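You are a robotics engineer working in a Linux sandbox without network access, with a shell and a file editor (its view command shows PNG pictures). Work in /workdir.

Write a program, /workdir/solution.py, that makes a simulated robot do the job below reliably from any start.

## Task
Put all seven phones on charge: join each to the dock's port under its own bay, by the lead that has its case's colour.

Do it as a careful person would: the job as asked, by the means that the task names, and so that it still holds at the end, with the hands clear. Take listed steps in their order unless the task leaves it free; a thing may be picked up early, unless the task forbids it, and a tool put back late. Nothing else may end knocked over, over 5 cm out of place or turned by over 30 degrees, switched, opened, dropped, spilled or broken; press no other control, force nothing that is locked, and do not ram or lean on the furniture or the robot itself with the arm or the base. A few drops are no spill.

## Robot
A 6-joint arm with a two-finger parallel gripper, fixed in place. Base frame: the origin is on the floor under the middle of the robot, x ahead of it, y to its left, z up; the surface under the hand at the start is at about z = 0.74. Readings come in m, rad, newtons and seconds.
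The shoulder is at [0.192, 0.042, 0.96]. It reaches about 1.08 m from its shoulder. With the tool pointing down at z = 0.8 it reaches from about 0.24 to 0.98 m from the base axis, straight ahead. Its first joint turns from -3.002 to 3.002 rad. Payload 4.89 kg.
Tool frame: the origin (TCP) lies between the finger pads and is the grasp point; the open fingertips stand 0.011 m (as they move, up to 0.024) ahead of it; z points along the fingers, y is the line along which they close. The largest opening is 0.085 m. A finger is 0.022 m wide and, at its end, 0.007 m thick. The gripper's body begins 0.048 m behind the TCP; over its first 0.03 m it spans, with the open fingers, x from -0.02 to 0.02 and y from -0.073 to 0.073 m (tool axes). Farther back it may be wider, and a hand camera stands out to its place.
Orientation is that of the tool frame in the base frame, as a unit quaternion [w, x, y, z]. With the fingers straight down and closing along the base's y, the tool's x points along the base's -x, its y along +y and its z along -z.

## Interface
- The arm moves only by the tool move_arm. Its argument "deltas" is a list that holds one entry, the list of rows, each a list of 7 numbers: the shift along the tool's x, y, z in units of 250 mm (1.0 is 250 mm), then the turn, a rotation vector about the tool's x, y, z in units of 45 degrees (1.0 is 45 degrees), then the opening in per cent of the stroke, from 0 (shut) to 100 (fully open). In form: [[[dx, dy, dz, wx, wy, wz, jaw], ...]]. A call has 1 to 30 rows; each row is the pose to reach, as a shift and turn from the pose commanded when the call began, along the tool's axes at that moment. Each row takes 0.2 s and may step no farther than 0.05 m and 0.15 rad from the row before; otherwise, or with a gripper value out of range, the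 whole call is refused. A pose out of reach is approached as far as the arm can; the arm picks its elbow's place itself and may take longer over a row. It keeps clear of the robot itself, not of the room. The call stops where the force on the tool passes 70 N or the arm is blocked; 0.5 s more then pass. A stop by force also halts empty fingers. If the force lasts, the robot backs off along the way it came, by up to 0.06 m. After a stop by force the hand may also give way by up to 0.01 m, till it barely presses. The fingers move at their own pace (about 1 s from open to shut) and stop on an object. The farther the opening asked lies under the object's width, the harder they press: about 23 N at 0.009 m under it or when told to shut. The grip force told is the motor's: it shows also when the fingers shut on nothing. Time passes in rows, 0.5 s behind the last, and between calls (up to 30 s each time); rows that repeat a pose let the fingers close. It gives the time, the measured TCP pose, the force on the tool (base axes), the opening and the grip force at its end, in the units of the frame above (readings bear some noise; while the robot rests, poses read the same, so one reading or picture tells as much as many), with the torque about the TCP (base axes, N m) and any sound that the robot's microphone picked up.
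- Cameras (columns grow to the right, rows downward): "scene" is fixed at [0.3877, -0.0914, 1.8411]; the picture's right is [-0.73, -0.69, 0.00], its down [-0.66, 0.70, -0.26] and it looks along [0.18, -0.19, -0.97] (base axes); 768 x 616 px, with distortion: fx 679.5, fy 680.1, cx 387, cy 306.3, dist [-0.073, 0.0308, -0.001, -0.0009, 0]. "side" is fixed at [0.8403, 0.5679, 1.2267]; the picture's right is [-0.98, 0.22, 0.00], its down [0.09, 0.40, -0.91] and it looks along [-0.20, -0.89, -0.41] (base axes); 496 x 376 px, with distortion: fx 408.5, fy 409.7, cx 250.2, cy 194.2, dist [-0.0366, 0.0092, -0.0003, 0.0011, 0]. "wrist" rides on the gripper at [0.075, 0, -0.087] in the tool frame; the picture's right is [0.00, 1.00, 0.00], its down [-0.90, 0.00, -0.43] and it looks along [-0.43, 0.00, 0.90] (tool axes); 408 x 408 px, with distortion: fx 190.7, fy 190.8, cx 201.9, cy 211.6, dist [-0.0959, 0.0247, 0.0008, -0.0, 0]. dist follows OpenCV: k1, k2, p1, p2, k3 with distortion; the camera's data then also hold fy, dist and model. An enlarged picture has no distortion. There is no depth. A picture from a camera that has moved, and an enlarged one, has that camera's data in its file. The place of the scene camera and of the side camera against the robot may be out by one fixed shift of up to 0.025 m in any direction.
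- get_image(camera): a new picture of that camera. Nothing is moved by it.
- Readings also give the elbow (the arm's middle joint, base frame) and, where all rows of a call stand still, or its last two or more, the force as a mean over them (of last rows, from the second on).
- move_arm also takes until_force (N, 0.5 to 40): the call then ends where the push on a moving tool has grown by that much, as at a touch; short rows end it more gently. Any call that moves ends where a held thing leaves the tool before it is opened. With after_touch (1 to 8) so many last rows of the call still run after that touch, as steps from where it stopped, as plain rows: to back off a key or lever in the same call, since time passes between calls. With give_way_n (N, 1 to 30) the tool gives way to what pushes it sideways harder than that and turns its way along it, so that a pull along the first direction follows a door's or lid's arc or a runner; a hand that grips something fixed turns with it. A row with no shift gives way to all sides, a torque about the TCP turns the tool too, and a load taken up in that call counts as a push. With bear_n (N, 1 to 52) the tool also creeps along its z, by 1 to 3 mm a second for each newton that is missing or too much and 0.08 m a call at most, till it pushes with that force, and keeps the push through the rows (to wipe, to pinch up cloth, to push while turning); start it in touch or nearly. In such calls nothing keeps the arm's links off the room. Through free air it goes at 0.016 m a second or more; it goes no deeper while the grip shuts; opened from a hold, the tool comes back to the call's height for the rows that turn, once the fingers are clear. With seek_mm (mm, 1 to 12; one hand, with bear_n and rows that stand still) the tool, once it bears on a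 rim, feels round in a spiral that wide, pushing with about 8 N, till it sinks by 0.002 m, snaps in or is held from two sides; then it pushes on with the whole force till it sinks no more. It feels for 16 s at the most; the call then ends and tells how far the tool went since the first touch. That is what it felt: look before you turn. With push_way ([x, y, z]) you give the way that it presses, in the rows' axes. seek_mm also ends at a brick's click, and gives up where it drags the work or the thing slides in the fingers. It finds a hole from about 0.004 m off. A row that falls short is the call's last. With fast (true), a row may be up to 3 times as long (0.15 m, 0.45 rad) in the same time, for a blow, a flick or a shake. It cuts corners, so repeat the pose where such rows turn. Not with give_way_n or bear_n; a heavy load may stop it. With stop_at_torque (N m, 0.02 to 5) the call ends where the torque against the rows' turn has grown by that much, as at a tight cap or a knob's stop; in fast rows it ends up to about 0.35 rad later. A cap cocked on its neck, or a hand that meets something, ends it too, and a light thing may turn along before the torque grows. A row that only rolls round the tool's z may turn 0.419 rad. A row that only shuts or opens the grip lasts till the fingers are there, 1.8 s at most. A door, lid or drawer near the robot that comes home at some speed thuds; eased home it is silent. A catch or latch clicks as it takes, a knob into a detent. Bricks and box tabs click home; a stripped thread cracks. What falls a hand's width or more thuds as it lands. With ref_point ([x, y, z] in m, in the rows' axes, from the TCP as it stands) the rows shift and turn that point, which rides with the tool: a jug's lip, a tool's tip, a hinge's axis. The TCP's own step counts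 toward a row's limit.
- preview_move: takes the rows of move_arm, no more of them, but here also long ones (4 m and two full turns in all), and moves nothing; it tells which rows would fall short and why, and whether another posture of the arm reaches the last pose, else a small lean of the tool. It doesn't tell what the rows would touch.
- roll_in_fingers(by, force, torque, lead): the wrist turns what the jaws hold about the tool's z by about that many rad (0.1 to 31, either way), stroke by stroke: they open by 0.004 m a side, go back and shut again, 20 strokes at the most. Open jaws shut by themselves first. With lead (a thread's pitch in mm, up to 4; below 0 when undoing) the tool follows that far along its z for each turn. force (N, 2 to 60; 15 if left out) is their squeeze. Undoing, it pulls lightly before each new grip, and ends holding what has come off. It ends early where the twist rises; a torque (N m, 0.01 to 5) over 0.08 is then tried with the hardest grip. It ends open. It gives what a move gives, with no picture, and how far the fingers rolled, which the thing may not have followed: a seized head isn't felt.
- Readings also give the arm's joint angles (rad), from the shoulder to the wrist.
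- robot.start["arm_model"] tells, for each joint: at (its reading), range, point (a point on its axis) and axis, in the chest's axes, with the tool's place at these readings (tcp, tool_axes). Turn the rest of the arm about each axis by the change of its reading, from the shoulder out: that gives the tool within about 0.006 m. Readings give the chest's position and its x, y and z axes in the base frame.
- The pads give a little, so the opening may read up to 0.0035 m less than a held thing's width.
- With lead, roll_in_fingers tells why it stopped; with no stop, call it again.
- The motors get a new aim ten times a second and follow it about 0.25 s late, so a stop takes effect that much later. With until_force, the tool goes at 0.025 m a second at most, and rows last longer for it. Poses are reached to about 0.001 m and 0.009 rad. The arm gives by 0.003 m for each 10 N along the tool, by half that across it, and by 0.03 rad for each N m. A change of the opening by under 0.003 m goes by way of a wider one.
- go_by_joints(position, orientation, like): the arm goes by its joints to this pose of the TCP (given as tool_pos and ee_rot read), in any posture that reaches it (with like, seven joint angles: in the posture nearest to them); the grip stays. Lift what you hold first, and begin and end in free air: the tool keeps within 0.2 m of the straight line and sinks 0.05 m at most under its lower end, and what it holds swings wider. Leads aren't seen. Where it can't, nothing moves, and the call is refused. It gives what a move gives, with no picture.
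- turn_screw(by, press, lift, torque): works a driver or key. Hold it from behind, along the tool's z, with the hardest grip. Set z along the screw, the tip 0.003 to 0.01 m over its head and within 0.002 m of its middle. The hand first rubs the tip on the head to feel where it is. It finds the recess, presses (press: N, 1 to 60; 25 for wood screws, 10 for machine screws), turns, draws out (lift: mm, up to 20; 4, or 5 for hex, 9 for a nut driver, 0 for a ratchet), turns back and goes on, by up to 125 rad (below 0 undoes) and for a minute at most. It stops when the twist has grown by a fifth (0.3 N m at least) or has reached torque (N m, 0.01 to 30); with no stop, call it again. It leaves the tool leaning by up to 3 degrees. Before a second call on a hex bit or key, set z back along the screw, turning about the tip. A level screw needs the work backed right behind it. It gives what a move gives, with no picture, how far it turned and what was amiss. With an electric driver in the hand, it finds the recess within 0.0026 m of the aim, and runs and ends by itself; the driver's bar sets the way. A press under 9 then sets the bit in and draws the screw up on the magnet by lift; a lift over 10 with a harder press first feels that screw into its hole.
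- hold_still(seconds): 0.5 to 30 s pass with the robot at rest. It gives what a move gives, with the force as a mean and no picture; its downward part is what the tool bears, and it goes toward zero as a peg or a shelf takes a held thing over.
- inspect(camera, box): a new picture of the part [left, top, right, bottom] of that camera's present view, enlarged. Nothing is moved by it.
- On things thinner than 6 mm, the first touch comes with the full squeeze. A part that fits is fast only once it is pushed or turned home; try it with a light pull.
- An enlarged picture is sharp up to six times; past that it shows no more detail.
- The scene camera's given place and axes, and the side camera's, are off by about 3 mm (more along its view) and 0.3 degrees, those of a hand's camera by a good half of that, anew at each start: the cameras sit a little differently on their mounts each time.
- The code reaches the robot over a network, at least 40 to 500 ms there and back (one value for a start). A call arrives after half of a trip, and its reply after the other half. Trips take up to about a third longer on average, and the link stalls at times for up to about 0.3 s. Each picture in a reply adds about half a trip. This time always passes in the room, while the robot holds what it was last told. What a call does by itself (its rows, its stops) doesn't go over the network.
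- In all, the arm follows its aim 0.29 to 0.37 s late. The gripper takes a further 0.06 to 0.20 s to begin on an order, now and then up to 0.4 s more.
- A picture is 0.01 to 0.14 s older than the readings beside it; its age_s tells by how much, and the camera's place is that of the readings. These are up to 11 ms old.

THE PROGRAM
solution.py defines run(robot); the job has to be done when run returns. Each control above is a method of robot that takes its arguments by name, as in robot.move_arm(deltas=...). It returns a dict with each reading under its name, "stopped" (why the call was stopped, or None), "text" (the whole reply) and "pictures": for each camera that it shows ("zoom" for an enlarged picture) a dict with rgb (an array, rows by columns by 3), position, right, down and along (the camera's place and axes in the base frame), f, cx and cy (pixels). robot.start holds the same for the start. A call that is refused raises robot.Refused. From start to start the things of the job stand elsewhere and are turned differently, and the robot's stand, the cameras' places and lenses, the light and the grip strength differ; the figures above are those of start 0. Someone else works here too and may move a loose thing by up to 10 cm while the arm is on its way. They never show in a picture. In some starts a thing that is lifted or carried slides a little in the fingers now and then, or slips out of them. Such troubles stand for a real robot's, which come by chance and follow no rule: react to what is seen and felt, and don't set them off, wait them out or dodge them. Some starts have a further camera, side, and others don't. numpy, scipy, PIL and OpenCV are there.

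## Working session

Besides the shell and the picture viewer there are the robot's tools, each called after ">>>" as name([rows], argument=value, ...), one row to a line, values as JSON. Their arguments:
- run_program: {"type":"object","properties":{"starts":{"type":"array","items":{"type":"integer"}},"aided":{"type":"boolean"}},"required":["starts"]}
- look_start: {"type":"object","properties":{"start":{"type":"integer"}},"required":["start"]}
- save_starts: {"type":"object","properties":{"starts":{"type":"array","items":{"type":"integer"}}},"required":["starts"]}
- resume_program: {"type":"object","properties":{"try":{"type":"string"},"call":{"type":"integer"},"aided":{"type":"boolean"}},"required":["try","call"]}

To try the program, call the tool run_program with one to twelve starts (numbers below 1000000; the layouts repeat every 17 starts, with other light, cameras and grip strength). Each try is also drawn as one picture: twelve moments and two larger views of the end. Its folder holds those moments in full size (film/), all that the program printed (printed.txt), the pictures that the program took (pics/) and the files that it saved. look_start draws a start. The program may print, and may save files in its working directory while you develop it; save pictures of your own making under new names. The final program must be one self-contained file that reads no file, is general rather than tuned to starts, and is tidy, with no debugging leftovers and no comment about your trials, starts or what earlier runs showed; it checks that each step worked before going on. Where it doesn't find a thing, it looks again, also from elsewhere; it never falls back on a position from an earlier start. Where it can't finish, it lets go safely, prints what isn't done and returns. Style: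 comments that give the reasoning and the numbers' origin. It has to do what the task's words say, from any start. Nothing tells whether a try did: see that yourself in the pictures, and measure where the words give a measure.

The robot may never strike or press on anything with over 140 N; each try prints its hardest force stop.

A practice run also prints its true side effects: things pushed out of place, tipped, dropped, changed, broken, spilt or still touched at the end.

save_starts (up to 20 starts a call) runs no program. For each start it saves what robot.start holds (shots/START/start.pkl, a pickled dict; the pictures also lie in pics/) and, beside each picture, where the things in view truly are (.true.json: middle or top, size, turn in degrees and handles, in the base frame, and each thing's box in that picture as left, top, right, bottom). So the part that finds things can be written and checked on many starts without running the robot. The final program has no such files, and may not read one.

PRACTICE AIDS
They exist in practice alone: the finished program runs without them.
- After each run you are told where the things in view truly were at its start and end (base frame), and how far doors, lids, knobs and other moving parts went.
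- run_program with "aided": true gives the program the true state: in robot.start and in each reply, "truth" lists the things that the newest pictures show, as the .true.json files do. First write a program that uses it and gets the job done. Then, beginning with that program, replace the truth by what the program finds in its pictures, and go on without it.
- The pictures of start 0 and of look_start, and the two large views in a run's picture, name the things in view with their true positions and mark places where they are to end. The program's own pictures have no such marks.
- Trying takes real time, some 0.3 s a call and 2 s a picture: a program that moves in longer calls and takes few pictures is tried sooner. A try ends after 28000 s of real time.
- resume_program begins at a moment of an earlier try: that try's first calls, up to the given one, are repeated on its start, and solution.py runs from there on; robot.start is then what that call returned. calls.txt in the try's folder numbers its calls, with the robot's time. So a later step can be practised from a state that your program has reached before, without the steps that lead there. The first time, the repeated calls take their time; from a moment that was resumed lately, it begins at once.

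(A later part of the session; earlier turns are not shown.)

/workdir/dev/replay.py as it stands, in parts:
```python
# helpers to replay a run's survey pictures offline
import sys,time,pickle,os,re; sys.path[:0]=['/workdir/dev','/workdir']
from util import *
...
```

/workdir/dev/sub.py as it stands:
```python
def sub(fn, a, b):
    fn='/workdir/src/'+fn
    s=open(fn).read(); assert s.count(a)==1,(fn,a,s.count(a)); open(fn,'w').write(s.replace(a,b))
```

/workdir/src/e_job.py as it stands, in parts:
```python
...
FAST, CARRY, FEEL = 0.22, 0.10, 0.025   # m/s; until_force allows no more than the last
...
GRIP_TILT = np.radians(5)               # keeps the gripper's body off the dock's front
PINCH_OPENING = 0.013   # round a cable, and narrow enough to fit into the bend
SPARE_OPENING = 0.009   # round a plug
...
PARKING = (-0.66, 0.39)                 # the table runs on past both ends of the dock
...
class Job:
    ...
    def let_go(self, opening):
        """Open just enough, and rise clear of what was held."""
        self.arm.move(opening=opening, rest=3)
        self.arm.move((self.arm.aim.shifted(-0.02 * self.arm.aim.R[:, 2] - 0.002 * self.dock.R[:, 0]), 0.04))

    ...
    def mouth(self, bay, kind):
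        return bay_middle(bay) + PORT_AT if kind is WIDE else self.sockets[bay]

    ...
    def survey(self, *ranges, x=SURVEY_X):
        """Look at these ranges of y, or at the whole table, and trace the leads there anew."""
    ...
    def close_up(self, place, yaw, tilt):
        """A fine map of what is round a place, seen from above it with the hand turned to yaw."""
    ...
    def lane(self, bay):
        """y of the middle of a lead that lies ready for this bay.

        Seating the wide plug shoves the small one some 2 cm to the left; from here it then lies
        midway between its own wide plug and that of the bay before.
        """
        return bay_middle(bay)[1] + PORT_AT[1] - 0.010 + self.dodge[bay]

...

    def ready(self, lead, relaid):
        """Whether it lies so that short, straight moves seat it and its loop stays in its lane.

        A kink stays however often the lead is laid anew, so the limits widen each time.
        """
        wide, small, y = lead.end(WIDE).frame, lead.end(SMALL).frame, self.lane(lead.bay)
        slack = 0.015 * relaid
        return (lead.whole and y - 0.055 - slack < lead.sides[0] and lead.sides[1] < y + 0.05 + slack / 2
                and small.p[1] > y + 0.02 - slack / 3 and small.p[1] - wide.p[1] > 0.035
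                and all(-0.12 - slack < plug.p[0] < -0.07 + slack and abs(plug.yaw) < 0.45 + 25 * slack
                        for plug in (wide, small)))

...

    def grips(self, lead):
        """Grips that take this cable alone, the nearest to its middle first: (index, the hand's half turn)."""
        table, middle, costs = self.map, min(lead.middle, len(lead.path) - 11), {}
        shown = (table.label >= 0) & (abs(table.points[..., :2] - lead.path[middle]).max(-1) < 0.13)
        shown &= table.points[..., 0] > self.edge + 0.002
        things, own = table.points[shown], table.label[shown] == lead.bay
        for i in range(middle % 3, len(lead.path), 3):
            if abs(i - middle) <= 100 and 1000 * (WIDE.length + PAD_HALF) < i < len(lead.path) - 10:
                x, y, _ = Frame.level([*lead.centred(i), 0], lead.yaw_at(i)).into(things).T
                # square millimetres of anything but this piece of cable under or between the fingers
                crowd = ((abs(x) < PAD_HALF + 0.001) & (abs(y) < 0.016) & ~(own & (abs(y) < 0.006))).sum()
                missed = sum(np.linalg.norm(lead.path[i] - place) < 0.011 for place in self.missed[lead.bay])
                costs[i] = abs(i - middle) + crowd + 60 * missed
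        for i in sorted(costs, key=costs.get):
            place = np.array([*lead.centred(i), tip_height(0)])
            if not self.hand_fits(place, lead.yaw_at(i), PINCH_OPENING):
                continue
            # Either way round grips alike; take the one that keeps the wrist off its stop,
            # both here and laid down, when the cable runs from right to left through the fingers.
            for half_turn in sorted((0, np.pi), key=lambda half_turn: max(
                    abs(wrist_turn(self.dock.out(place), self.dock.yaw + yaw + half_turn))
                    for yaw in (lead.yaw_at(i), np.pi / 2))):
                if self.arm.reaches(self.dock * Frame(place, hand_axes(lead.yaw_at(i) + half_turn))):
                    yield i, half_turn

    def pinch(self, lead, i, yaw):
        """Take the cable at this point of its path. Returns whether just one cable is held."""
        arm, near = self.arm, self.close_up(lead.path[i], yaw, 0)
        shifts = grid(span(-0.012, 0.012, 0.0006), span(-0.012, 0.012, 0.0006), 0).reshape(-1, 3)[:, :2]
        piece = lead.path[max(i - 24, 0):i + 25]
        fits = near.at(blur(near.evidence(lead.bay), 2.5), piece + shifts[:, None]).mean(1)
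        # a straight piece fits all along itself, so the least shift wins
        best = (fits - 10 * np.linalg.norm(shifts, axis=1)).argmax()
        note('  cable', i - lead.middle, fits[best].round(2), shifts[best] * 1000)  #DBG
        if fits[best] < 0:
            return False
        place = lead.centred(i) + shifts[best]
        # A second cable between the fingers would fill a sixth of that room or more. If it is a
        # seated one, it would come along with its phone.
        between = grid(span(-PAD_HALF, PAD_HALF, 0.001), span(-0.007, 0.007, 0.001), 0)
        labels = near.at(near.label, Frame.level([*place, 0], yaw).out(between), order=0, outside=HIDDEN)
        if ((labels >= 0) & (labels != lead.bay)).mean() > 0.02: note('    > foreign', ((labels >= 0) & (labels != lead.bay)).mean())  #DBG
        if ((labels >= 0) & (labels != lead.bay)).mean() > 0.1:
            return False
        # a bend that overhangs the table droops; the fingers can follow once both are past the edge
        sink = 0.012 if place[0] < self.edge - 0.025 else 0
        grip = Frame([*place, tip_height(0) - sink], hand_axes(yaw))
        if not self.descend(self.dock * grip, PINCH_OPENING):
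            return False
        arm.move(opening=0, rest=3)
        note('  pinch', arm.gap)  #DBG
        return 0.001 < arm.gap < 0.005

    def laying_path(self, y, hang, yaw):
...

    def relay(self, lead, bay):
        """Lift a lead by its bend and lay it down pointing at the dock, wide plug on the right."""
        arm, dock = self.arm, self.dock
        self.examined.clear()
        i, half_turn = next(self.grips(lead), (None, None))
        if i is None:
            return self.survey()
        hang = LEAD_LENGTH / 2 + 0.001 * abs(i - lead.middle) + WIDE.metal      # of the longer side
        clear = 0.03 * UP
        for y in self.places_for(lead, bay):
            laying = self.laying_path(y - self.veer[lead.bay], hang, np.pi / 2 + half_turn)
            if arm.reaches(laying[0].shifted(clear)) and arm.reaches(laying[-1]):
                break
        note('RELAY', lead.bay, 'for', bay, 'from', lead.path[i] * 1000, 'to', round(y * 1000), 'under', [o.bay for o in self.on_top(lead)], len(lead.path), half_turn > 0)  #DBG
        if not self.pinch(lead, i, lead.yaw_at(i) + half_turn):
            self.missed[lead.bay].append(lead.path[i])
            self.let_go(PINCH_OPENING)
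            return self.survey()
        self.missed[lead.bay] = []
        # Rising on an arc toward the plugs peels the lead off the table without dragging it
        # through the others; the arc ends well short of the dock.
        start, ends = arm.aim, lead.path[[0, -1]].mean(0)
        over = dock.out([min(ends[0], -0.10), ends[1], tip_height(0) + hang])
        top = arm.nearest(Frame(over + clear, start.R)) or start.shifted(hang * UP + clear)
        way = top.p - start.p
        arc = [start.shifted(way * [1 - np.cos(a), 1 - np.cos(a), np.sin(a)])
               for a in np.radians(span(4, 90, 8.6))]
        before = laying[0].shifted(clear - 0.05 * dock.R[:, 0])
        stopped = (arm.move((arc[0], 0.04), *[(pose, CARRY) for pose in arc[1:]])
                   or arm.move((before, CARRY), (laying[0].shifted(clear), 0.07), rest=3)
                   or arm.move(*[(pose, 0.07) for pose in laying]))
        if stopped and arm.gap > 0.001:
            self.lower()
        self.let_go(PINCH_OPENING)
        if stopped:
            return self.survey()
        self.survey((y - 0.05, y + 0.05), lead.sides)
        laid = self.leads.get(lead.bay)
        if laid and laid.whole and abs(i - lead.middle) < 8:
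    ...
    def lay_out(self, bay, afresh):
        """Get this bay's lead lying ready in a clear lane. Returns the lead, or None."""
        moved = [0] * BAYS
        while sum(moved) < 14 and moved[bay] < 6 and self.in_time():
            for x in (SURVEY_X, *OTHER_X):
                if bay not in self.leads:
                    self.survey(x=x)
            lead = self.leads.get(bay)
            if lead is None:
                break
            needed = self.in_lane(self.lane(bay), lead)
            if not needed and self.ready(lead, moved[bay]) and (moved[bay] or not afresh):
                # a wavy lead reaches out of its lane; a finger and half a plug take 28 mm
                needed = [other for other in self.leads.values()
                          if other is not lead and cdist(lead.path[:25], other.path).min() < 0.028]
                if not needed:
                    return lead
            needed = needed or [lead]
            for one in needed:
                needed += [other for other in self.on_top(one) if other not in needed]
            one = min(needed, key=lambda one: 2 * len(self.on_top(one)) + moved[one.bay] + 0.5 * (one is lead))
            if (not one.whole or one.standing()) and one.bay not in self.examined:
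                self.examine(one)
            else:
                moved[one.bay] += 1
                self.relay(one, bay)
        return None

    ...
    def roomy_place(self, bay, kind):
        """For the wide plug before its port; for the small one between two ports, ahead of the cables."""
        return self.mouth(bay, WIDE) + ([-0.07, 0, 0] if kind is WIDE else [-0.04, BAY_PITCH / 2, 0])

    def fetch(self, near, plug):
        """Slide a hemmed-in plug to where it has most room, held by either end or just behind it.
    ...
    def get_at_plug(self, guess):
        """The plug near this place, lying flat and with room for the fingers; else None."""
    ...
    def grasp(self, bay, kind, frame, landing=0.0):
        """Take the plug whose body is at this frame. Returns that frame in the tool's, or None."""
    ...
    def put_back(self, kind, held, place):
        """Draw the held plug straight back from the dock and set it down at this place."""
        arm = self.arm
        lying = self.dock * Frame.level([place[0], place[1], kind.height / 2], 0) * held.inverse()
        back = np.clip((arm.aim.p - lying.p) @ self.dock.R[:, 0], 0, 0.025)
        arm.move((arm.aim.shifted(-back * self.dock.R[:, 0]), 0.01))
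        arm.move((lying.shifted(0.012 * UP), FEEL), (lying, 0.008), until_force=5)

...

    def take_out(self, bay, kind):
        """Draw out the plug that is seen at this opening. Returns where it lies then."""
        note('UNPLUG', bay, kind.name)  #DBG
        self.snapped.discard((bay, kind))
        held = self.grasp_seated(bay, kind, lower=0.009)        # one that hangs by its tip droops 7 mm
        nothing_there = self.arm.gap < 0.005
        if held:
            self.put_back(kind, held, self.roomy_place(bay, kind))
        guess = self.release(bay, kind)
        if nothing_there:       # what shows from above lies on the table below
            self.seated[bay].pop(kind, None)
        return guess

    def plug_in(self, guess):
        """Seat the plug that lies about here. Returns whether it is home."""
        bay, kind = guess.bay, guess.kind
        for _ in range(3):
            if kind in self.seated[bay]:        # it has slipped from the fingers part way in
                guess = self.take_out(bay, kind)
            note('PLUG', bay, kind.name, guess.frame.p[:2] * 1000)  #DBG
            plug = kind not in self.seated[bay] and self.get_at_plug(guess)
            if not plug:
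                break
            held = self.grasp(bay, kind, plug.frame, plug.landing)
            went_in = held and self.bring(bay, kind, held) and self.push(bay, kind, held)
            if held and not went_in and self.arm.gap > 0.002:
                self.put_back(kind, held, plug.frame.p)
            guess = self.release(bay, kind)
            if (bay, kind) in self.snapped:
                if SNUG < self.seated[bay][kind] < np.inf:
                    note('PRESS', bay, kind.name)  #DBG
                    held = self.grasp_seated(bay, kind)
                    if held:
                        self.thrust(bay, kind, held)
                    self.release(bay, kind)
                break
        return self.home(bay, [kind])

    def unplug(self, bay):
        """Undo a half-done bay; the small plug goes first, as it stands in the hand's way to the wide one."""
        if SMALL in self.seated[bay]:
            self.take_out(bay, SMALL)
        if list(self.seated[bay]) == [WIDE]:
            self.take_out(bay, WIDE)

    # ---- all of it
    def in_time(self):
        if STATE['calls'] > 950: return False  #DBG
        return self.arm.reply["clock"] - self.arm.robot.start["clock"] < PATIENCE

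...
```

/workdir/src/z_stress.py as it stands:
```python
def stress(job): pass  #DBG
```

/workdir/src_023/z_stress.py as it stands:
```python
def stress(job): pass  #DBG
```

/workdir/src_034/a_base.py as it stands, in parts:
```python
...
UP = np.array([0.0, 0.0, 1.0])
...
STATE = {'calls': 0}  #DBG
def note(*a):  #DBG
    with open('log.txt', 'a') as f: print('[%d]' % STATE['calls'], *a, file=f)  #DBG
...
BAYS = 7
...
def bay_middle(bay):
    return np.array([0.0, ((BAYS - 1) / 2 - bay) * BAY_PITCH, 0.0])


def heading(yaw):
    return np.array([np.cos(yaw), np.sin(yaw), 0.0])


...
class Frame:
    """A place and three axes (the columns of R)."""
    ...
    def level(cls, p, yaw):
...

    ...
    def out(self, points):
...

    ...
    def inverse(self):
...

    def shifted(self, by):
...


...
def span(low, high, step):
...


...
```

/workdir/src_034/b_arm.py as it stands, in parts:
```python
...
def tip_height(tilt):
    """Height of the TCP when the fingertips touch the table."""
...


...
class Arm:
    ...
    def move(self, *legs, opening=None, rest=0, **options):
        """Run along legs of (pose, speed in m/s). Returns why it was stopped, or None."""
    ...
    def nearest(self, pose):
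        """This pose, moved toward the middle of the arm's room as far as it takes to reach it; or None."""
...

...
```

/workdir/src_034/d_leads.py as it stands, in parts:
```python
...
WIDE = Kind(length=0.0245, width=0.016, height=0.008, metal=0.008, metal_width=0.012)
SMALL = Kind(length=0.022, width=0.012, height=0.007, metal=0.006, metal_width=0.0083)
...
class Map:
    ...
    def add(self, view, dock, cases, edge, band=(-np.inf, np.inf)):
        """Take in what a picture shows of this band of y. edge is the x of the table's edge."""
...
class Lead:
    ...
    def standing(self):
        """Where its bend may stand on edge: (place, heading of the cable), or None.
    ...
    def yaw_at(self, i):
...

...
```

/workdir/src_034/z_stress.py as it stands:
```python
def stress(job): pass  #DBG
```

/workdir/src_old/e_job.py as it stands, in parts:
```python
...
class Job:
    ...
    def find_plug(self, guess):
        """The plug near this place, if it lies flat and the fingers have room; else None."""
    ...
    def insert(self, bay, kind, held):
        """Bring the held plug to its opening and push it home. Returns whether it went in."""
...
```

```bash
cd /workdir && for r in runs/*_start*; do s=${r##*start}; s=${s%%_*}; if [ $((s%17)) = 2 ]; then echo "$r $(tail -n 3 $r/printed.txt | head -n 2 | tr '\n' ' ' | cut -c1-120)"; fi; done; for r in runs/02[23]_start* runs/01[78]_start* runs/033_start*; do s=${r##*start}; if [ $((s%17)) = 2 ]; then echo "== $r"; awk '/PLUG 2 wide/{f=1} /RELAY . for 3|PLUG 3 wide/{f=0} f' $r/log.txt | cut -c1-150 | head -50; fi; done
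```

```text
runs/010_start2 seated 12 in 17 
runs/016_start2 All seven phones are connected. 1467 53 {'calls': 391} 
runs/017_start36 All seven phones are connected. 1759 67 {'calls': 440} 
runs/018_start53 Not done: phone 3 from the left isn't connected 3211 119 {'calls': 781} 
runs/019_start19 Not done: dbg 1765 71 {'calls': 437, 'dodge': array([ 0.04, -0.02,  0.  , -0.03,  0.03, -0.03, -0.03]), 'upto': 4} 
runs/019_start2 Not done: dbg 1188 51 {'calls': 302, 'dodge': array([ 0.04, -0.03,  0.  , -0.03, -0.02, -0.03,  0.04]), 'upto': 4} 
runs/019_start36 Not done: dbg 2030 88 {'calls': 543, 'dodge': array([-0.02, -0.02,  0.  ,  0.03, -0.03,  0.04, -0.03]), 'upto': 4} 
runs/019_start53 Not done: dbg 2491 103 {'calls': 642, 'dodge': array([ 0.03, -0.03,  0.  , -0.03, -0.03, -0.03,  0.03]), 'upto': 4} 
runs/020_start104 Not done: dbg 1146 40 {'calls': 198, 'upto': 2} 
runs/020_start121 Not done: dbg 1057 40 {'calls': 197, 'upto': 2} 
runs/020_start19 Not done: dbg 1332 43 {'calls': 225, 'upto': 2} 
runs/020_start2 Not done: dbg 1054 40 {'calls': 196, 'upto': 2} 
runs/020_start36 Not done: dbg 1049 41 {'calls': 192, 'upto': 2} 
runs/020_start53 Not done: dbg 1160 40 {'calls': 195, 'upto': 2} 
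runs/020_start70 Not done: dbg 1115 41 {'calls': 193, 'upto': 2} 
runs/020_start87 Not done: dbg 1072 40 {'calls': 192, 'upto': 2} 
runs/022_start206 All seven phones are connected. 1424 57 {'calls': 376} 
runs/023_start257 All seven phones are connected. 1184 54 {'calls': 379} 
runs/032_start257 All seven phones are connected. 2327 81 {'calls': 623} 
runs/034_start274 Not done: phone 2 from the left isn't connected; phone 3 from the left isn't connected 
== runs/022_start206
[169] PLUG 2 wide [-105.94   15.17]
[171]   plug 0.92 [np.float64(0.7)] [-109.6   17.6] 51
[171]   room -4 0.0
[173]   down [ 0.3  -0.12  0.19]
[174]   grip 0.0159 5
[176]   push [ 8.81  0.29 -0.91] [-10.89  -1.55  -0.1 ] snap 0.0159
[180]   seat 2 wide 0.91 [1.2 0.8]
[180]   seat 2 small -0.27 [-11.   2.]
[180] PLUG 2 small [-85.5   84.03]
[182]   plug 0.92 [np.float64(0.74)] [-78.36  64.16] -25
[182]   room -6 0.0
[184]   down [ 0.71 -0.01  0.16]
[185]   grip 0.0126 5
[187]   push [ 7.69  0.39 -0.68] [-13.51  -1.06  -1.  ] snap 0.0126
[191]   seat 2 wide 0.91 [0.8 0.8]
[191]   seat 2 small 0.92 [1.4 0. ]
== runs/023_start257
[169] PLUG 2 wide [-109.2    -8.38]
[171]   plug 0.92 [np.float64(0.71)] [-112.4    -5.68] 49
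[171]   room -4 0.0
[173]   down [-0.14 -0.57  0.37]
[174]   grip 0.0161 5
[176]   push [ 8.7   0.35 -0.69] [-10.46  -1.    -0.7 ] snap 0.0161
[180]   seat 2 wide 0.92 [1.  0.4]
[180]   seat 2 small -0.38 [-11.  -2.]
[180] PLUG 2 small [-89.94  86.7 ]
[182]   plug 0.88 [np.float64(0.68)] [-78.31  84.78] 7
[182]   room -6 0.09
[182]   room -10 0.055
[182]   room -1 0.127
[182]   room -14 0.025
[184]   down [-0.03 -0.25  0.06]
[186]   slid -8 [-0.45  0.03  0.24]
[188]   grip 0.0125 5
[190]   push [ 3.04  0.6  -0.31] [-0.49 -0.21 -0.7 ] snap 0.0125
[194]   seat 2 wide 0.91 [1.  0.4]
[194]   seat 2 small 0.92 [ 1.  -1.2]
== runs/017_start36
[169] PLUG 2 wide [-108.91   -3.89]
[171]   plug 0.92 [np.float64(0.73)] [-110.72   -0.85] 52 0.0
[173]   down [-0.27  0.13  0.45]
[174]   grip 0.0159 5
[176]   push [ 9.3   0.16 -0.69] [-11.95   0.78  -0.4 ] snap 0.0159
[180]   seat 2 wide 0.92 [1.4 0.4]
[180]   seat 2 small -0.42 [-11.  -2.]
[180] PLUG 2 small [-93.25  85.44]
[182]   plug 0.89 [np.float64(0.73)] [-73.91  83.74] 6 0.047
[182] UNPLUG 2 wide
[184]   down [-0.53  0.09  1.87]
[185]   grip 0.0159 5
[186]     > None | pop | [-0.5  0.2  0.4] []
[191]   seat 2 wide -0.42 [4.  1.2]
[191]   seat 2 small -0.43 [ 4. -2.]
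[199] RELAY 2 for 2 from [-191.69  123.5 ] to 38 under [] 385 False
[201]   cable 0 0.82 [-0.6  1.2]
[203]   down [ 0.11 -0.08  0.05]
[204]   pinch 0.0027
[211]   laid [-113.  -60.   28.] [-130.   15.   36.] 381 [-76.  42.]
[211] RELAY 2 for 2 from [-258.28   37.55] to 38 under [] 381 False
[213]   cable 0 0.83 [-1.2 -0. ]
[215]   down [ 0.02 -0.48 -0.25]
[216]   pinch 0.0028
[223]   laid [-114.  -60.   30.] [-130.   15.   38.] 381 [-76.  40.]
[223] PLUG 2 wide [-113.58  -22.09]
[225]   plug 0.92 [np.float64(0.73)] [-114.91  -19.06] 46 0.0
[227]   down [-0.12 -0.25  0.53]
[228]   grip 0.0162 5
[230]   push [9.12 0.23 0.02] [-12.3   -1.69  -0.3 ] snap 0.0162
[234]   seat 2 wide 0.92 [1.4 0.4]
[234]   seat 2 small -0.37 [-11.  -2.]
[234] PLUG 2 small [-90.49  71.43]
[236]   plug 0.91 [np.float64(0.76)] [-89.52  68.62] -21 0.0
[238]   down [-0.15 -0.24  0.14]
[239]   grip 0.0123 5
[240]     > stopped in row 13: the held thing left the tool; the commanded pose is now the measured one |  | [-0.2  0.1  0.7] []
[244]   seat 2 wide 0.92 [1.2 0.4]
[244]   seat 2 small -0.33 [-11.  -2.]
[244] PLUG 2 small [-90.49  71.43]
[246]   plug 0.9 [np.float64(0.74)] [-64.94  75.97] -10 0.005
[248]   down [ 0.15 -0.3   0.31]
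[249]   grip 0.0124 5
[251]   push [ 7.31  0.21 -0.51] [-10.32  -1.13  -1.3 ] snap 0.0124
[255]   seat 2 wide 0.91 [1.4 0.4]
[255]   seat 2 small 0.92 [1.6 0. ]
== runs/018_start53
[169] PLUG 2 wide [-113.05   -8.6 ]
[171]   plug 0.92 [np.float64(0.72)] [-113.63   -8.9 ] 48 0.0
[173]   down [-0.4   0.76  0.29]
[174]   grip 0.0161 5
[176]   push [ 7.99  0.82 -0.1 ] [-1.41 -1.13 -2.6 ] snap 0.0161
[180]   seat 2 wide 0.91 [1.  0.8]
[180]   seat 2 small -0.39 [-11.  -2.]
[180] PLUG 2 small [-89.52  88.62]
[182]   plug 0.84 [np.float64(0.71)] [-76.04  88.11] 11 0.145
[182] UNPLUG 2 wide
[184]   down [-0.66  0.53  2.02]
[185]   grip 0.0157 5
[186]     > None | pop | [0.6 0.5 0.4] []
[191]   seat 2 wide -0.38 [4.  1.2]
[191]   seat 2 small -0.39 [4.  1.2]
[199] RELAY 2 for 2 from [-204.9   123.02] to 58 under [] 385 False
[201]   cable 0 0.79 [-0.6  1.2]
[203]   down [-1.28  0.03  0.08]
[204]   pinch 0.0028
[211]   laid [-116.  -55.   42.] [-129.   15.   40.] 385 [-76.  40.] v0
[211] RELAY 2 for 2 from [-259.05   56.6 ] to 58 under [] 385 False
[213]   cable 0 0.83 [-0.6 -0. ]
[215]   down [ 0.24  0.33 -0.12]
[216]   pinch 0.0029
[223]   laid [-114.  -62.   29.] [-132.   25.   47.] 385 [-78.  41.] v-12
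[223] PLUG 2 wide [-113.6    -3.74]
[225]   plug 0.92 [np.float64(0.72)] [-116.49   -1.31] 44 0.0
[227]   down [-0.83 -0.63  0.32]
[228]   grip 0.016 5
[230]   push [ 8.58  0.46 -1.  ] [-11.95   0.91   0.2 ] snap 0.016
[234]   seat 2 wide 0.92 [1.2 0.4]
[234]   seat 2 small -0.38 [-11.  -2.]
[234] PLUG 2 small [-92.02 101.26]
[236]   plug 0.85 [np.float64(0.72)] [-69.32 108.56] 29 0.105
[236] UNPLUG 2 wide
[238]   down [0.38 0.39 1.93]
[239]   grip 0.0162 5
[240]     > None | pop | [-0.4 -1.2 -0.5] []
[245]   seat 2 wide -0.38 [4.  1.2]
[245]   seat 2 small -0.39 [ 4. -2.]
[253] RELAY 2 for 2 from [-205.23  114.36] to 48 under [] 385 False
[255]   cable 0 0.81 [-1.2  1.2]
[257]   down [-1.24  0.19 -0.32]
[258]   pinch 0.0025
[265]   laid [-113.  -47.   27.] [-131.   37.   39.] 381 [-62.  55.] v-12
[265] RELAY 2 for 2 from [-260.23   58.59] to 48 under [] 381 False
[267]   cable 0 0.83 [-0.6  0.6]
[269]   down [-0.48 -0.99 -0.32]
[270]   pinch 0.0027
[277]   laid [-113.  -49.   25.] [-129.   38.   48.] 381 [-63.  53.] v-12
```

```bash
cd /workdir && grep -h -A1 " slid " runs/*/log.txt | grep -v '^--' | paste - - | cut -c1-140; echo; for f in $(grep -l " fetch " runs/*/log.txt); do echo $f; grep -B3 -A4 " fetch " $f | grep -v room | cut -c1-110 | head -24; done | head -150
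```

```text
[189]   slid 28 [ 0.03 -1.34  0.84]	[191]   grip 0.0125 5
[188]   slid 40 [0.04 0.43 0.24]	[190]   grip 0.0123 5
[186]   slid 28 [0.52 0.76 0.32]	[188]   grip 0.0122 5
[199]   slid 4 [0.76 0.49 1.22]	[201]   grip 0.0135 5
[186]   slid -12 [0.95 0.76 0.41]	[188]   grip 0.0126 5
[186]   slid -8 [-0.45  0.03  0.24]	[188]   grip 0.0125 5
[234]   slid -12 [-0.02  0.06  1.24]	[236]   grip 0.0122 5
[260]   slid 8 [0.4  0.27 0.74]	[262]   grip 0.0123 5
[119]   slid -4 [0.15 0.27 1.7 ]	[121]   grip 0.016 5
[143]   slid -24 [-0.4   0.44  1.3 ]	[145]   grip 0.0158 5

runs/019_start19/log.txt
[121]   down [-0.23  0.06 -0.39]
[122]   fetch 0.0124
[128]   plug 0.92 [np.float64(0.73)] [-37.13 190.09] 0
[130]   down [-0.6  -0.29  0.03]
[131]   grip 0.0124 5
--
[223]   down [-0.    0.33 -0.09]
[224]   fetch 0.0124
[230]   plug 0.92 [np.float64(0.72)] [-39.36 101.91] 0
[232]   down [ 0.17 -0.75 -0.09]
[233]   fetch 0.0124
[239]   plug 0.92 [np.float64(0.72)] [-38.98 102.51] 0
[239] UNPLUG 2 wide
[241]   down [0.25 0.59 2.86]
--
[383]   down [-0.41  0.78 -0.09]
[384]   fetch 0.0124
[390]   plug 0.9 [np.float64(0.69)] [-39.78  14.52] -1
[392]   down [ 0.01  0.01 -0.13]
[393]   grip 0.0125 5
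runs/019_start2/log.txt
[122]   down [0.21 0.22 0.19]
[123]   fetch 0.0126
[129]   plug 0.92 [np.float64(0.74)] [-39.34 190.3 ] -1
[131]   down [-0.06 -0.28  0.06]
[132]   grip 0.0123 5
--
[228]   down [1.52 0.17 0.19]
[229]   fetch 0.0124
[235]   plug 0.91 [np.float64(0.7)] [-34.9  14.5] 0
[237]   down [-0.83 -0.81  0.43]
[238]   grip 0.0123 5
--
[285]   down [ 0.6  -0.62  0.19]
[286]   fetch 0.0023
[292]   plug 0.92 [np.float64(0.73)] [-33.25 -75.25] -1
[294]   down [-0.1  -0.16  0.06]
[295]   grip 0.0122 5
runs/019_start36/log.txt
[80]   down [-0.18  0.26 -0.04]
[81]   fetch 0.0125
[87]   plug 0.92 [np.float64(0.72)] [-40.05 277.8 ] 0
[89]   down [-0.02 -0.28  0.23]
[90]   grip 0.0123 5
--
[125]   down [-0.32  0.19  0.16]
[126]   fetch 0.0125
[132]   plug 0.92 [np.float64(0.72)] [-39.69 189.68] 0
[134]   down [0.68 0.04 0.07]
[135]   grip 0.0126 5
--
[197]   down [-0.55  0.45  0.16]
[198]   fetch 0.0126
[204]   plug 0.83 [np.float64(0.68)] [-40.74  88.64] -41
--
[370]   down [-0.37 -0.75  0.26]
[371]   fetch 0.0124
[377]   plug 0.87 [np.float64(0.68)] [-39.11 102.39] 0
[379]   down [0.12 0.81 0.16]
[380]   fetch 0.0123
[386]   plug 0.85 [np.float64(0.69)] [-39.55 101.56] -1
[386] UNPLUG 2 wide
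[388]   down [-0.15  0.38  1.85]
runs/019_start43/log.txt
[70]   down [-0.01 -0.37 -0.02]
[71]   fetch 0.0123
[77]   plug 0.92 [np.float64(0.74)] [-40.1  277.03] -1
[79]   down [-0.35 -0.01  0.18]
[80]   grip 0.0128 5
--
[209]   down [ 0.72  0.7  -0.12]
[210]   fetch 0.0028
[216]   plug 0.88 [np.float64(0.66)] [-39.36  13.92] 1
[218]   down [-0.88 -0.33  0.32]
[219]   grip 0.0122 5
--
[266]   down [ 0.43 -0.16 -0.22]
[267]   fetch 0.0028
[273]   plug 0.91 [np.float64(0.72)] [-38.9  -74.03] 0
[275]   down [ 0.19 -0.48  0.03]
[276]   grip 0.0122 5
runs/019_start44/log.txt
[80]   down [ 1.   -0.36  0.1 ]
[81]   fetch 0.0025
[87]   plug 0.92 [np.float64(0.73)] [-33.42 277.9 ] -1
[89]   down [-0.68 -1.06  0.32]
[90]   grip 0.0123 5
--
[125]   down [-0.8  -0.01  0.1 ]
[126]   fetch 0.0124
[132]   plug 0.65 [np.float64(0.5)] [-49.89 201.2 ] 11
[132] UNPLUG 1 wide
[134]   down [-0.01 -0.23  2.27]
--
[218]   down [-0.64  0.31 -0.  ]
[219]   fetch 0.0025
[225]   plug 0.92 [np.float64(0.74)] [-40.55 190.08] 0
[227]   down [ 1.1   0.02 -0.03]
[228]   grip 0.0122 5
runs/019_start47/log.txt
[224]   down [-0.25  0.27  0.02]
[225]   fetch 0.0025
[231]   plug 0.9 [np.float64(0.69)] [-39.69  13.86] 0
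[233]   down [-0.36 -0.37  0.42]
[234]   grip 0.0124 5
runs/019_start48/log.txt
[107]   down [0.43 0.68 0.21]
[108]   fetch 0.0123
[114]   plug 0.9 [np.float64(0.68)] [-64.49 216.21] 20
--
[267]   down [-0.55 -0.15  0.21]
[268]   fetch 0.0122
[274]   plug 0.88 [np.float64(0.66)] [-40.77  13.73] 0
[276]   down [-0.12 -0.42  0.09]
[277]   grip 0.0121 5
--
[342]   down [-1.01  0.31  0.11]
[343]   fetch 0.0126
[349]   plug 0.91 [np.float64(0.71)] [-38.52 -73.1 ] 2
[351]   down [-0.97  0.3   0.16]
[352]   grip 0.0124 5
runs/019_start53/log.txt
[226]   down [0.59 0.41 0.28]
[227]   fetch 0.0123
[233]   plug 0.82 [np.float64(0.68)] [-43.09  91.57] -45
--
[289]   down [ 0.66  0.1  -1.42]
[290]   fetch 0.0123
[296]   plug 0.82 [np.float64(0.68)] [-46.94  95.37] -31
runs/021_start0/log.txt
[482]   down [-0.32  0.16  0.19]
[483]   fetch 0.0125
[489]   plug 0.91 [np.float64(0.73)] [-36.73 -73.39] -20
[491]   down [0.23 0.47 0.54]
[492]   grip 0.0131 5
runs/021_start12/log.txt
[428]   down [-0.53  0.5  -0.06]
[429]   fetch 0.0026
[435]   plug 0.91 [np.float64(0.73)] [-41.4  188.15] -9
[437]   down [-0.48 -0.68 -0.05]
[438]   grip 0.0128 5
runs/021_start4/log.txt
[492]   down [ 0.33 -0.13 -1.38]
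[493]   fetch 0.0157
[499]   plug 0.87 [np.float64(0.7)] [-108.03  220.67] 14
[501]   down [-0.13 -0.62  0.2 ]
[502]   grip 0.0148 5
--
[576]   down [-0.25  0.39  0.52]
```

```bash
cd /workdir && for f in runs/01[678]_*/log.txt runs/02[023]_*/log.txt runs/019_*/log.txt runs/03[23]_*/log.txt; do if grep -q "left the tool" $f; then echo "$f: $(grep -B1 'left the tool' $f | grep -v '^--' | cut -c1-40 | tr '\n' '|')"; fi; done; ls -d runs/01[6789]_* runs/02[023]_* | wc -l; grep -h "    > " runs/01[678]_*/log.txt runs/02[23]_*/log.txt | cut -d']' -f2- | cut -c1-90 | sed 's/row [0-9]*/row N/' | sort | uniq -c | sort -rn | head -20
```

```text
runs/017_start36/log.txt: [239]   grip 0.0123 5|[240]     > stopped in row 13: the held |
runs/020_start19/log.txt: [188]   grip 0.0122 5|[189]     > stopped in row 12: the held |
runs/023_start258/log.txt: [209]   grip 0.0124 5|[211]     > stopped in row 19: the held |
runs/023_start264/log.txt: [59]   grip 0.0161 5|[61]     > stopped in row 13: the held t|
runs/023_start267/log.txt: [565]   push [ 0.66 -0.45 -0.02] [-2.55 |[567]     > stopped in row 3: the held t|
runs/032_start256/log.txt: [204]   seat 2 small 0.91 [1.6 0. ]|[209]     > stopped in row 6: the held t|
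runs/032_start257/log.txt: [435]   seat 4 small 0.91 [ 1.  -0.4]|[439]     > stopped in row 8: the held t|[440]     > stopped in row 4: the held t|
runs/032_start258/log.txt: [465]   seat 5 small 0.91 [1.6 0. ]|[470]     > stopped in row 8: the held t|
runs/032_start259/log.txt: [345]   roll 0|[346]     > stopped in row 3: the held t|[467]   seat 3 small 0.89 [ 1.6 -0.4]|[471]     > stopped in row 5: the held t|
runs/032_start260/log.txt: [348]     > ROLLED wide -17 0.0002|[349]     > stopped in row 1: the held t|
runs/032_start262/log.txt: [146]   seat 1 small -0.39 [4.  1.2]|[150]     > stopped in row 9: the held t|[513]   seat 6 small -0.31 [-5.8  2. ]|[517]     > stopped in row 10: the held |
runs/032_start264/log.txt: [536]   seat 6 small 0.91 [ 1.8 -0.8]|[541]     > stopped in row 11: the held |
runs/033_start269/log.txt: [367]   roll -22|[370]     > stopped in row 14: the held |
78
     27      > stopped in row N: it sank and bears again, or is held from two sides; the commanded
      3      > stopped in row N: the held thing left the tool; the commanded pose is now the meas
      2      > by joints
      1      > stopped in row N: the held thing left the tool; the commanded pose is now the measu
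      1      > out of reach |  | [-0.2 -0.1 -0.1] ['out of reach, approached as far as the arm can
      1      > out of reach |  | [-0.1 -0.1  0.4] ["out of reach, approached as far as the arm can
      1      > out of reach |  | [ 0.5  0.5 -0.8] ["out of reach, approached as far as the arm can
      1      > out of reach |  | [ 0.4  0.7 -0.3] ["out of reach, approached as far as the arm can
      1      > out of reach |  | [ 0.2  0.2 -0.3] ["out of reach, approached as far as the arm can
      1      > out of reach |  | [ 0.1  0.1 -0.2] ["out of reach, approached as far as the arm can
      1      > out of reach |  | [ 0.  -1.4 -0.7] ['out of reach, approached as far as the arm can
      1      > foreign 0.04927536231884058
      1      > None | pop | [0.8 0.  0.3] []
      1      > None | pop | [0.6 0.5 0.4] []
      1      > None | pop | [0.5 0.1 0.5] []
      1      > None | pop | [0.4 0.8 0. ] []
      1      > None | pop | [0.3 0.4 0.7] []
      1      > None | pop | [0.2 0.6 0.5] []
      1      > None | pop | [0.1 0.5 0.4] []
      1      > None | pop | [0.1 0.2 0.2] []
```

```bash
cd /workdir && cat dev/sub.py && cat > dev/ed1.py <<'EOF'
import sys; sys.path.insert(0,'/workdir/dev')
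from sub import sub
f='e_job.py'
sub(f,'''    def grips(self, lead):
        """Grips that take this cable alone, the nearest to its middle first: (index, the hand's half turn)."""
        table, middle, costs = self.map, min(lead.middle, len(lead.path) - 11), {}
''','''    def grips(self, lead, middle):
        """Grips that take this cable alone, the nearest to this index first: (index, the hand's half turn)."""
        table, middle, costs = self.map, min(middle, len(lead.path) - 11), {}
''')
sub(f,'''        arm, near = self.arm, self.close_up(lead.path[i], yaw, 0)
''','''        arm, near = self.arm, self.close_up(lead.path[i], yaw, 0)
        self.missed[lead.bay].append(lead.path[i])
''')
sub(f,'''        return 0.001 < arm.gap < 0.005
''','''        held = 0.001 < arm.gap < 0.005
        if held:
            self.missed[lead.bay] = []
        return held
''')
sub(f,'''        i, half_turn = next(self.grips(lead), (None, None))
''','''        i, half_turn = next(self.grips(lead, lead.middle), (None, None))
''')
sub(f,'''            self.missed[lead.bay].append(lead.path[i])
            self.let_go(PINCH_OPENING)
            return self.survey()
        self.missed[lead.bay] = []
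''','''            self.let_go(PINCH_OPENING)
            return self.survey()
''')
sub(f,'''        before = laying[0].shifted(clear - 0.05 * dock.R[:, 0])
        stopped = (arm.move((arc[0], 0.04), *[(pose, CARRY) for pose in arc[1:]])
                   or arm.move((before, CARRY), (laying[0].shifted(clear), 0.07), rest=3)
''','''        # On its way the plugs hang 9 cm up, or they could hook a seated loop, which is up to 6 cm high.
        carry = [arm.nearest(pose.shifted(0.06 * UP)) or pose
                 for pose in (top, laying[0].shifted(clear - 0.05 * dock.R[:, 0]))]
        stopped = (arm.move((arc[0], 0.04), *[(pose, CARRY) for pose in arc[1:]])
                   or arm.move(*[(pose, CARRY) for pose in carry], (laying[0].shifted(clear), 0.07), rest=3)
''')
sub(f,'''    def relay(self, lead, bay):
''','''    def draw_out(self, lead):
        """Drag a lead from under a seated one, which it would pull from its port if it were lifted there."""
        arm = self.arm
        loops = np.array([[x, self.lane(bay)] for x in span(-0.16, 0, 0.02)
                          for bay in range(BAYS) if self.seated[bay]])
        i, half_turn = next(self.grips(lead, cdist(lead.path, loops).min(1).argmax()), (None, None))
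        note('DRAW', lead.bay, i, len(lead.path))  #DBG
        if i is not None and self.pinch(lead, i, lead.yaw_at(i) + half_turn):
            goals = np.clip([lead.path[i] + 0.08 * heading(a)[:2] for a in np.radians(span(0, 345, 15))],
                            [self.edge + 0.03, PARKING[0]], [-0.06, PARKING[1]])
            # away from the loops, and from the rest of the lead: a pull across the cable would kink it
            away = cdist(goals, loops).min(1) + np.linalg.norm(goals - lead.path.mean(0), axis=1)
            goal = arm.nearest(Frame(self.dock.out([*goals[away.argmax()], tip_height(0)]), arm.aim.R))
            note('  draw', lead.path[i] * 1000, goals[away.argmax()] * 1000)  #DBG
            if goal:        # the fingertips pass over the plugs of other leads
                arm.move(*[(pose.shifted(0.012 * UP), FEEL) for pose in (arm.aim, goal)], until_force=3)
        self.let_go(PINCH_OPENING)
        self.survey()

    def relay(self, lead, bay):
''')
sub(f,'''    def ready(self, lead, relaid):
''','''    def pinned(self, lead):
        """Whether the loop of a seated lead passes over it."""
        return any(((lead.labels == bay) & (abs(lead.path[:, 1] - self.lane(bay)) < 0.12)).sum() > 1
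                   for bay in range(BAYS) if self.seated[bay])

    def ready(self, lead, relaid):
''')
sub(f,'''        moved = [0] * BAYS
        while sum(moved) < 14 and moved[bay] < 6 and self.in_time():
''','''        moved, drawn = [0] * BAYS, 0
        while sum(moved) < 14 and max(moved[bay], drawn) < 6 and self.in_time():
''')
sub(f,'''            if (not one.whole or one.standing()) and one.bay not in self.examined:
''','''            if self.pinned(one):
                drawn += 1
                self.draw_out(one)
            elif (not one.whole or one.standing()) and one.bay not in self.examined:
''')
sub(f,'''    def take_out(self, bay, kind):
        """Draw out the plug that is seen at this opening. Returns where it lies then."""
''','''    def take_out(self, bay, kind, place):
        """Move the plug that is seen at this opening to a place on the table. Returns where it lies then."""
''')
sub(f,'''            self.put_back(kind, held, self.roomy_place(bay, kind))
        guess = self.release''','''            self.put_back(kind, held, place)
        guess = self.release''')
sub(f,'''                guess = self.take_out(bay, kind)
''','''                guess = self.take_out(bay, kind, self.roomy_place(bay, kind))
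''')
sub(f,'''            self.take_out(bay, SMALL)
        if list(self.seated[bay]) == [WIDE]:
            self.take_out(bay, WIDE)
''','''            self.take_out(bay, SMALL, self.roomy_place(bay, SMALL))
        if list(self.seated[bay]) == [WIDE]:
            # back to where it lay, which draws its cable away from the loop of the bay before
            self.take_out(bay, WIDE, [-0.085, self.lane(bay) - 0.03])
''')
EOF
python3 dev/ed1.py && ./build.sh && cat dev/z_stress_slip2.py | head -60
```

```text
def sub(fn, a, b):
    fn='/workdir/src/'+fn
    s=open(fn).read(); assert s.count(a)==1,(fn,a,s.count(a)); open(fn,'w').write(s.replace(a,b))
1594 solution.py
def stress(job):
    rng = np.random.default_rng(int(np.asarray(job.arm.robot.start['pictures']['wrist']['rgb']).sum()))
    arm = job.arm; thrust = job.thrust; plug_in = job.plug_in; left = [3]; busy = [False]
    def slip(bay, kind, held):
        if (bay, kind) not in job.snapped and not busy[0] and left[0] and rng.random() < 0.2:
            left[0] -= 1
            d = rng.uniform(-0.004, kind.metal - 0.0025)
            arm.move((job.hand_at(bay, kind, held, d), 0.005), until_force=8)
            note('    > SLIP', round(d * 1000, 1), arm.heard)
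            if 'snap' in arm.heard: return
            arm.move(opening=kind.width + 0.006, rest=4)
            arm.move((arm.aim.shifted(0.014 * UP), 0.03)); arm.move(opening=0, rest=3)
            return
        thrust(bay, kind, held)
    def rolled(guess):
        ok = plug_in(guess); bay, kind = guess.bay, guess.kind
        if ok and kind is WIDE and rng.random() < 0.15:
            roll = rng.choice([-1, 1]) * rng.uniform(0.3, 0.75 if kind is SMALL else 0.5)
            tilt = GRIP_TILT
            held = Frame([kind.grip - FINGER_TIP * np.sin(tilt), 0, tip_height(tilt) - kind.height / 2], hand_axes(0, tilt)).inverse()
            true = held * Frame(0.0035 * abs(roll) * UP, turn([roll, 0, 0]))
            pose = job.hand_at(bay, kind, true, kind.metal)
            if not (arm.reaches(pose) and arm.reaches(pose.shifted(0.08 * UP))): return ok
            job.travel(job.hand_at(bay, kind, held, kind.metal).shifted(0.06 * UP), kind.width + 0.012)
            arm.move((pose.shifted(-0.03 * pose.R[:, 2]), 0.05), (pose, 0.02), until_force=5)
            arm.move(opening=0, rest=4)
            arm.move((job.hand_at(bay, kind, true, -0.02), 0.01))
            job.snapped.discard((bay, kind)); job.seated[bay].pop(kind)
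            arm.move((job.hand_at(bay, kind, held, -0.02), 0.02), (job.hand_at(bay, kind, held, -0.008), 0.01))
            note('    > ROLLED', kind.name, round(np.degrees(roll)), arm.gap)
            busy[0] = True; went = job.push(bay, kind, held); busy[0] = False
            if not went and arm.gap > .002: job.put_back(kind, held, job.roomy_place(bay, kind))
            g = job.release(bay, kind)
            ok = job.home(bay, [kind]) or plug_in(g)
        return ok
    grasp = job.grasp; bring = job.bring
    def slid(bay, kind, frame, landing=0.0):
        held = grasp(bay, kind, frame, landing)
        if held and frame.p[2] < 0.006 and rng.random() < 0.2:
            d = rng.uniform([-0.005, 0, -0.004], [0.005, 0, 0.001]); a = rng.uniform(-0.25, 0.25)
            note('    > SLID', d * 1000, round(np.degrees(a)))
            held = held * Frame(-d, turn([0, a, 0]))
        return held
    def dropped(bay, kind, held):
        if rng.random() < 0.08:
            ahead = job.hand_at(bay, kind, held, -0.02); s = rng.uniform(0.3, 1)
            arm.move((arm.aim.shifted(0.01 * UP), 0.03), (Frame(arm.aim.p + s * (ahead.p - arm.aim.p), ahead.R).shifted(0.004 * UP), 0.06))
            note('    > SLIP carry', round(s, 2))
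            arm.move(opening=kind.width + 0.008, rest=4); arm.move(opening=0, rest=3)
            return False
        return bring(bay, kind, held)
    job.grasp = slid; job.bring = dropped
    job.thrust = slip; job.plug_in = rolled
```

```bash
cd /workdir && cat > dev/ed2.py <<'EOF'
import sys; sys.path.insert(0,'/workdir/dev')
from sub import sub
f='e_job.py'
sub(f,'''        return any(((lead.labels == bay) & (abs(lead.path[:, 1] - self.lane(bay)) < 0.12)).sum() > 1
''','''        return any(((lead.labels == bay) & (abs(lead.path[:, 1] - bay_middle(bay)[1]) < 0.12)).sum() > 1
''')
sub(f,'''        loops = np.array([[x, self.lane(bay)] for x in span(-0.16, 0, 0.02)
''','''        loops = np.array([[x, bay_middle(bay)[1]] for x in span(-0.16, 0, 0.02)
''')
EOF
python3 dev/ed2.py
cat > dev/z_stress_pin.py <<'EOF'
def stress(job):
    rng = np.random.default_rng(int(np.asarray(job.arm.robot.start['pictures']['wrist']['rgb']).sum()))
    STATE['upto'] = 2
    arm = job.arm; plug_in = job.plug_in; done = {0}
    def hook(guess):
        bay, kind = guess.bay, guess.kind
        if bay in done: return plug_in(guess)
        if kind is WIDE and abs(guess.frame.yaw) < 0.35:
            done.add(bay)
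            plug = job.get_at_plug(guess)
            held = plug and job.grasp(bay, kind, plug.frame, plug.landing)
            if held:
                a = -rng.uniform(0.9, 1.4)
                goal = Frame.level([rng.uniform(-0.09, -0.07), job.mouth(bay, WIDE)[1] + rng.uniform(-0.02, 0.03), kind.height / 2 + 0.001], a)
                note('    > PIN', goal.p * 1000, round(np.degrees(a)))
                arm.move((job.dock * goal * held.inverse(), 0.01))
            job.let_go(kind.width + SPARE_OPENING)
            return False
        if kind is SMALL:
            done.add(bay)
            near = job.close_up(guess.frame.p, 0, GRIP_TILT)
            plug = find_plug(near, bay, kind, guess.frame.p, 0.045)
            note('    > PIN small')
            if plug: job.fetch(near, plug)
            job.take_out(bay, WIDE, job.roomy_place(bay, WIDE))
            return False
        return plug_in(guess)
    job.plug_in = hook
EOF
sed 's/$/  #DBG/' dev/z_stress_pin.py > src/z_stress.py && ./build.sh
```

```text
1621 solution.py
```

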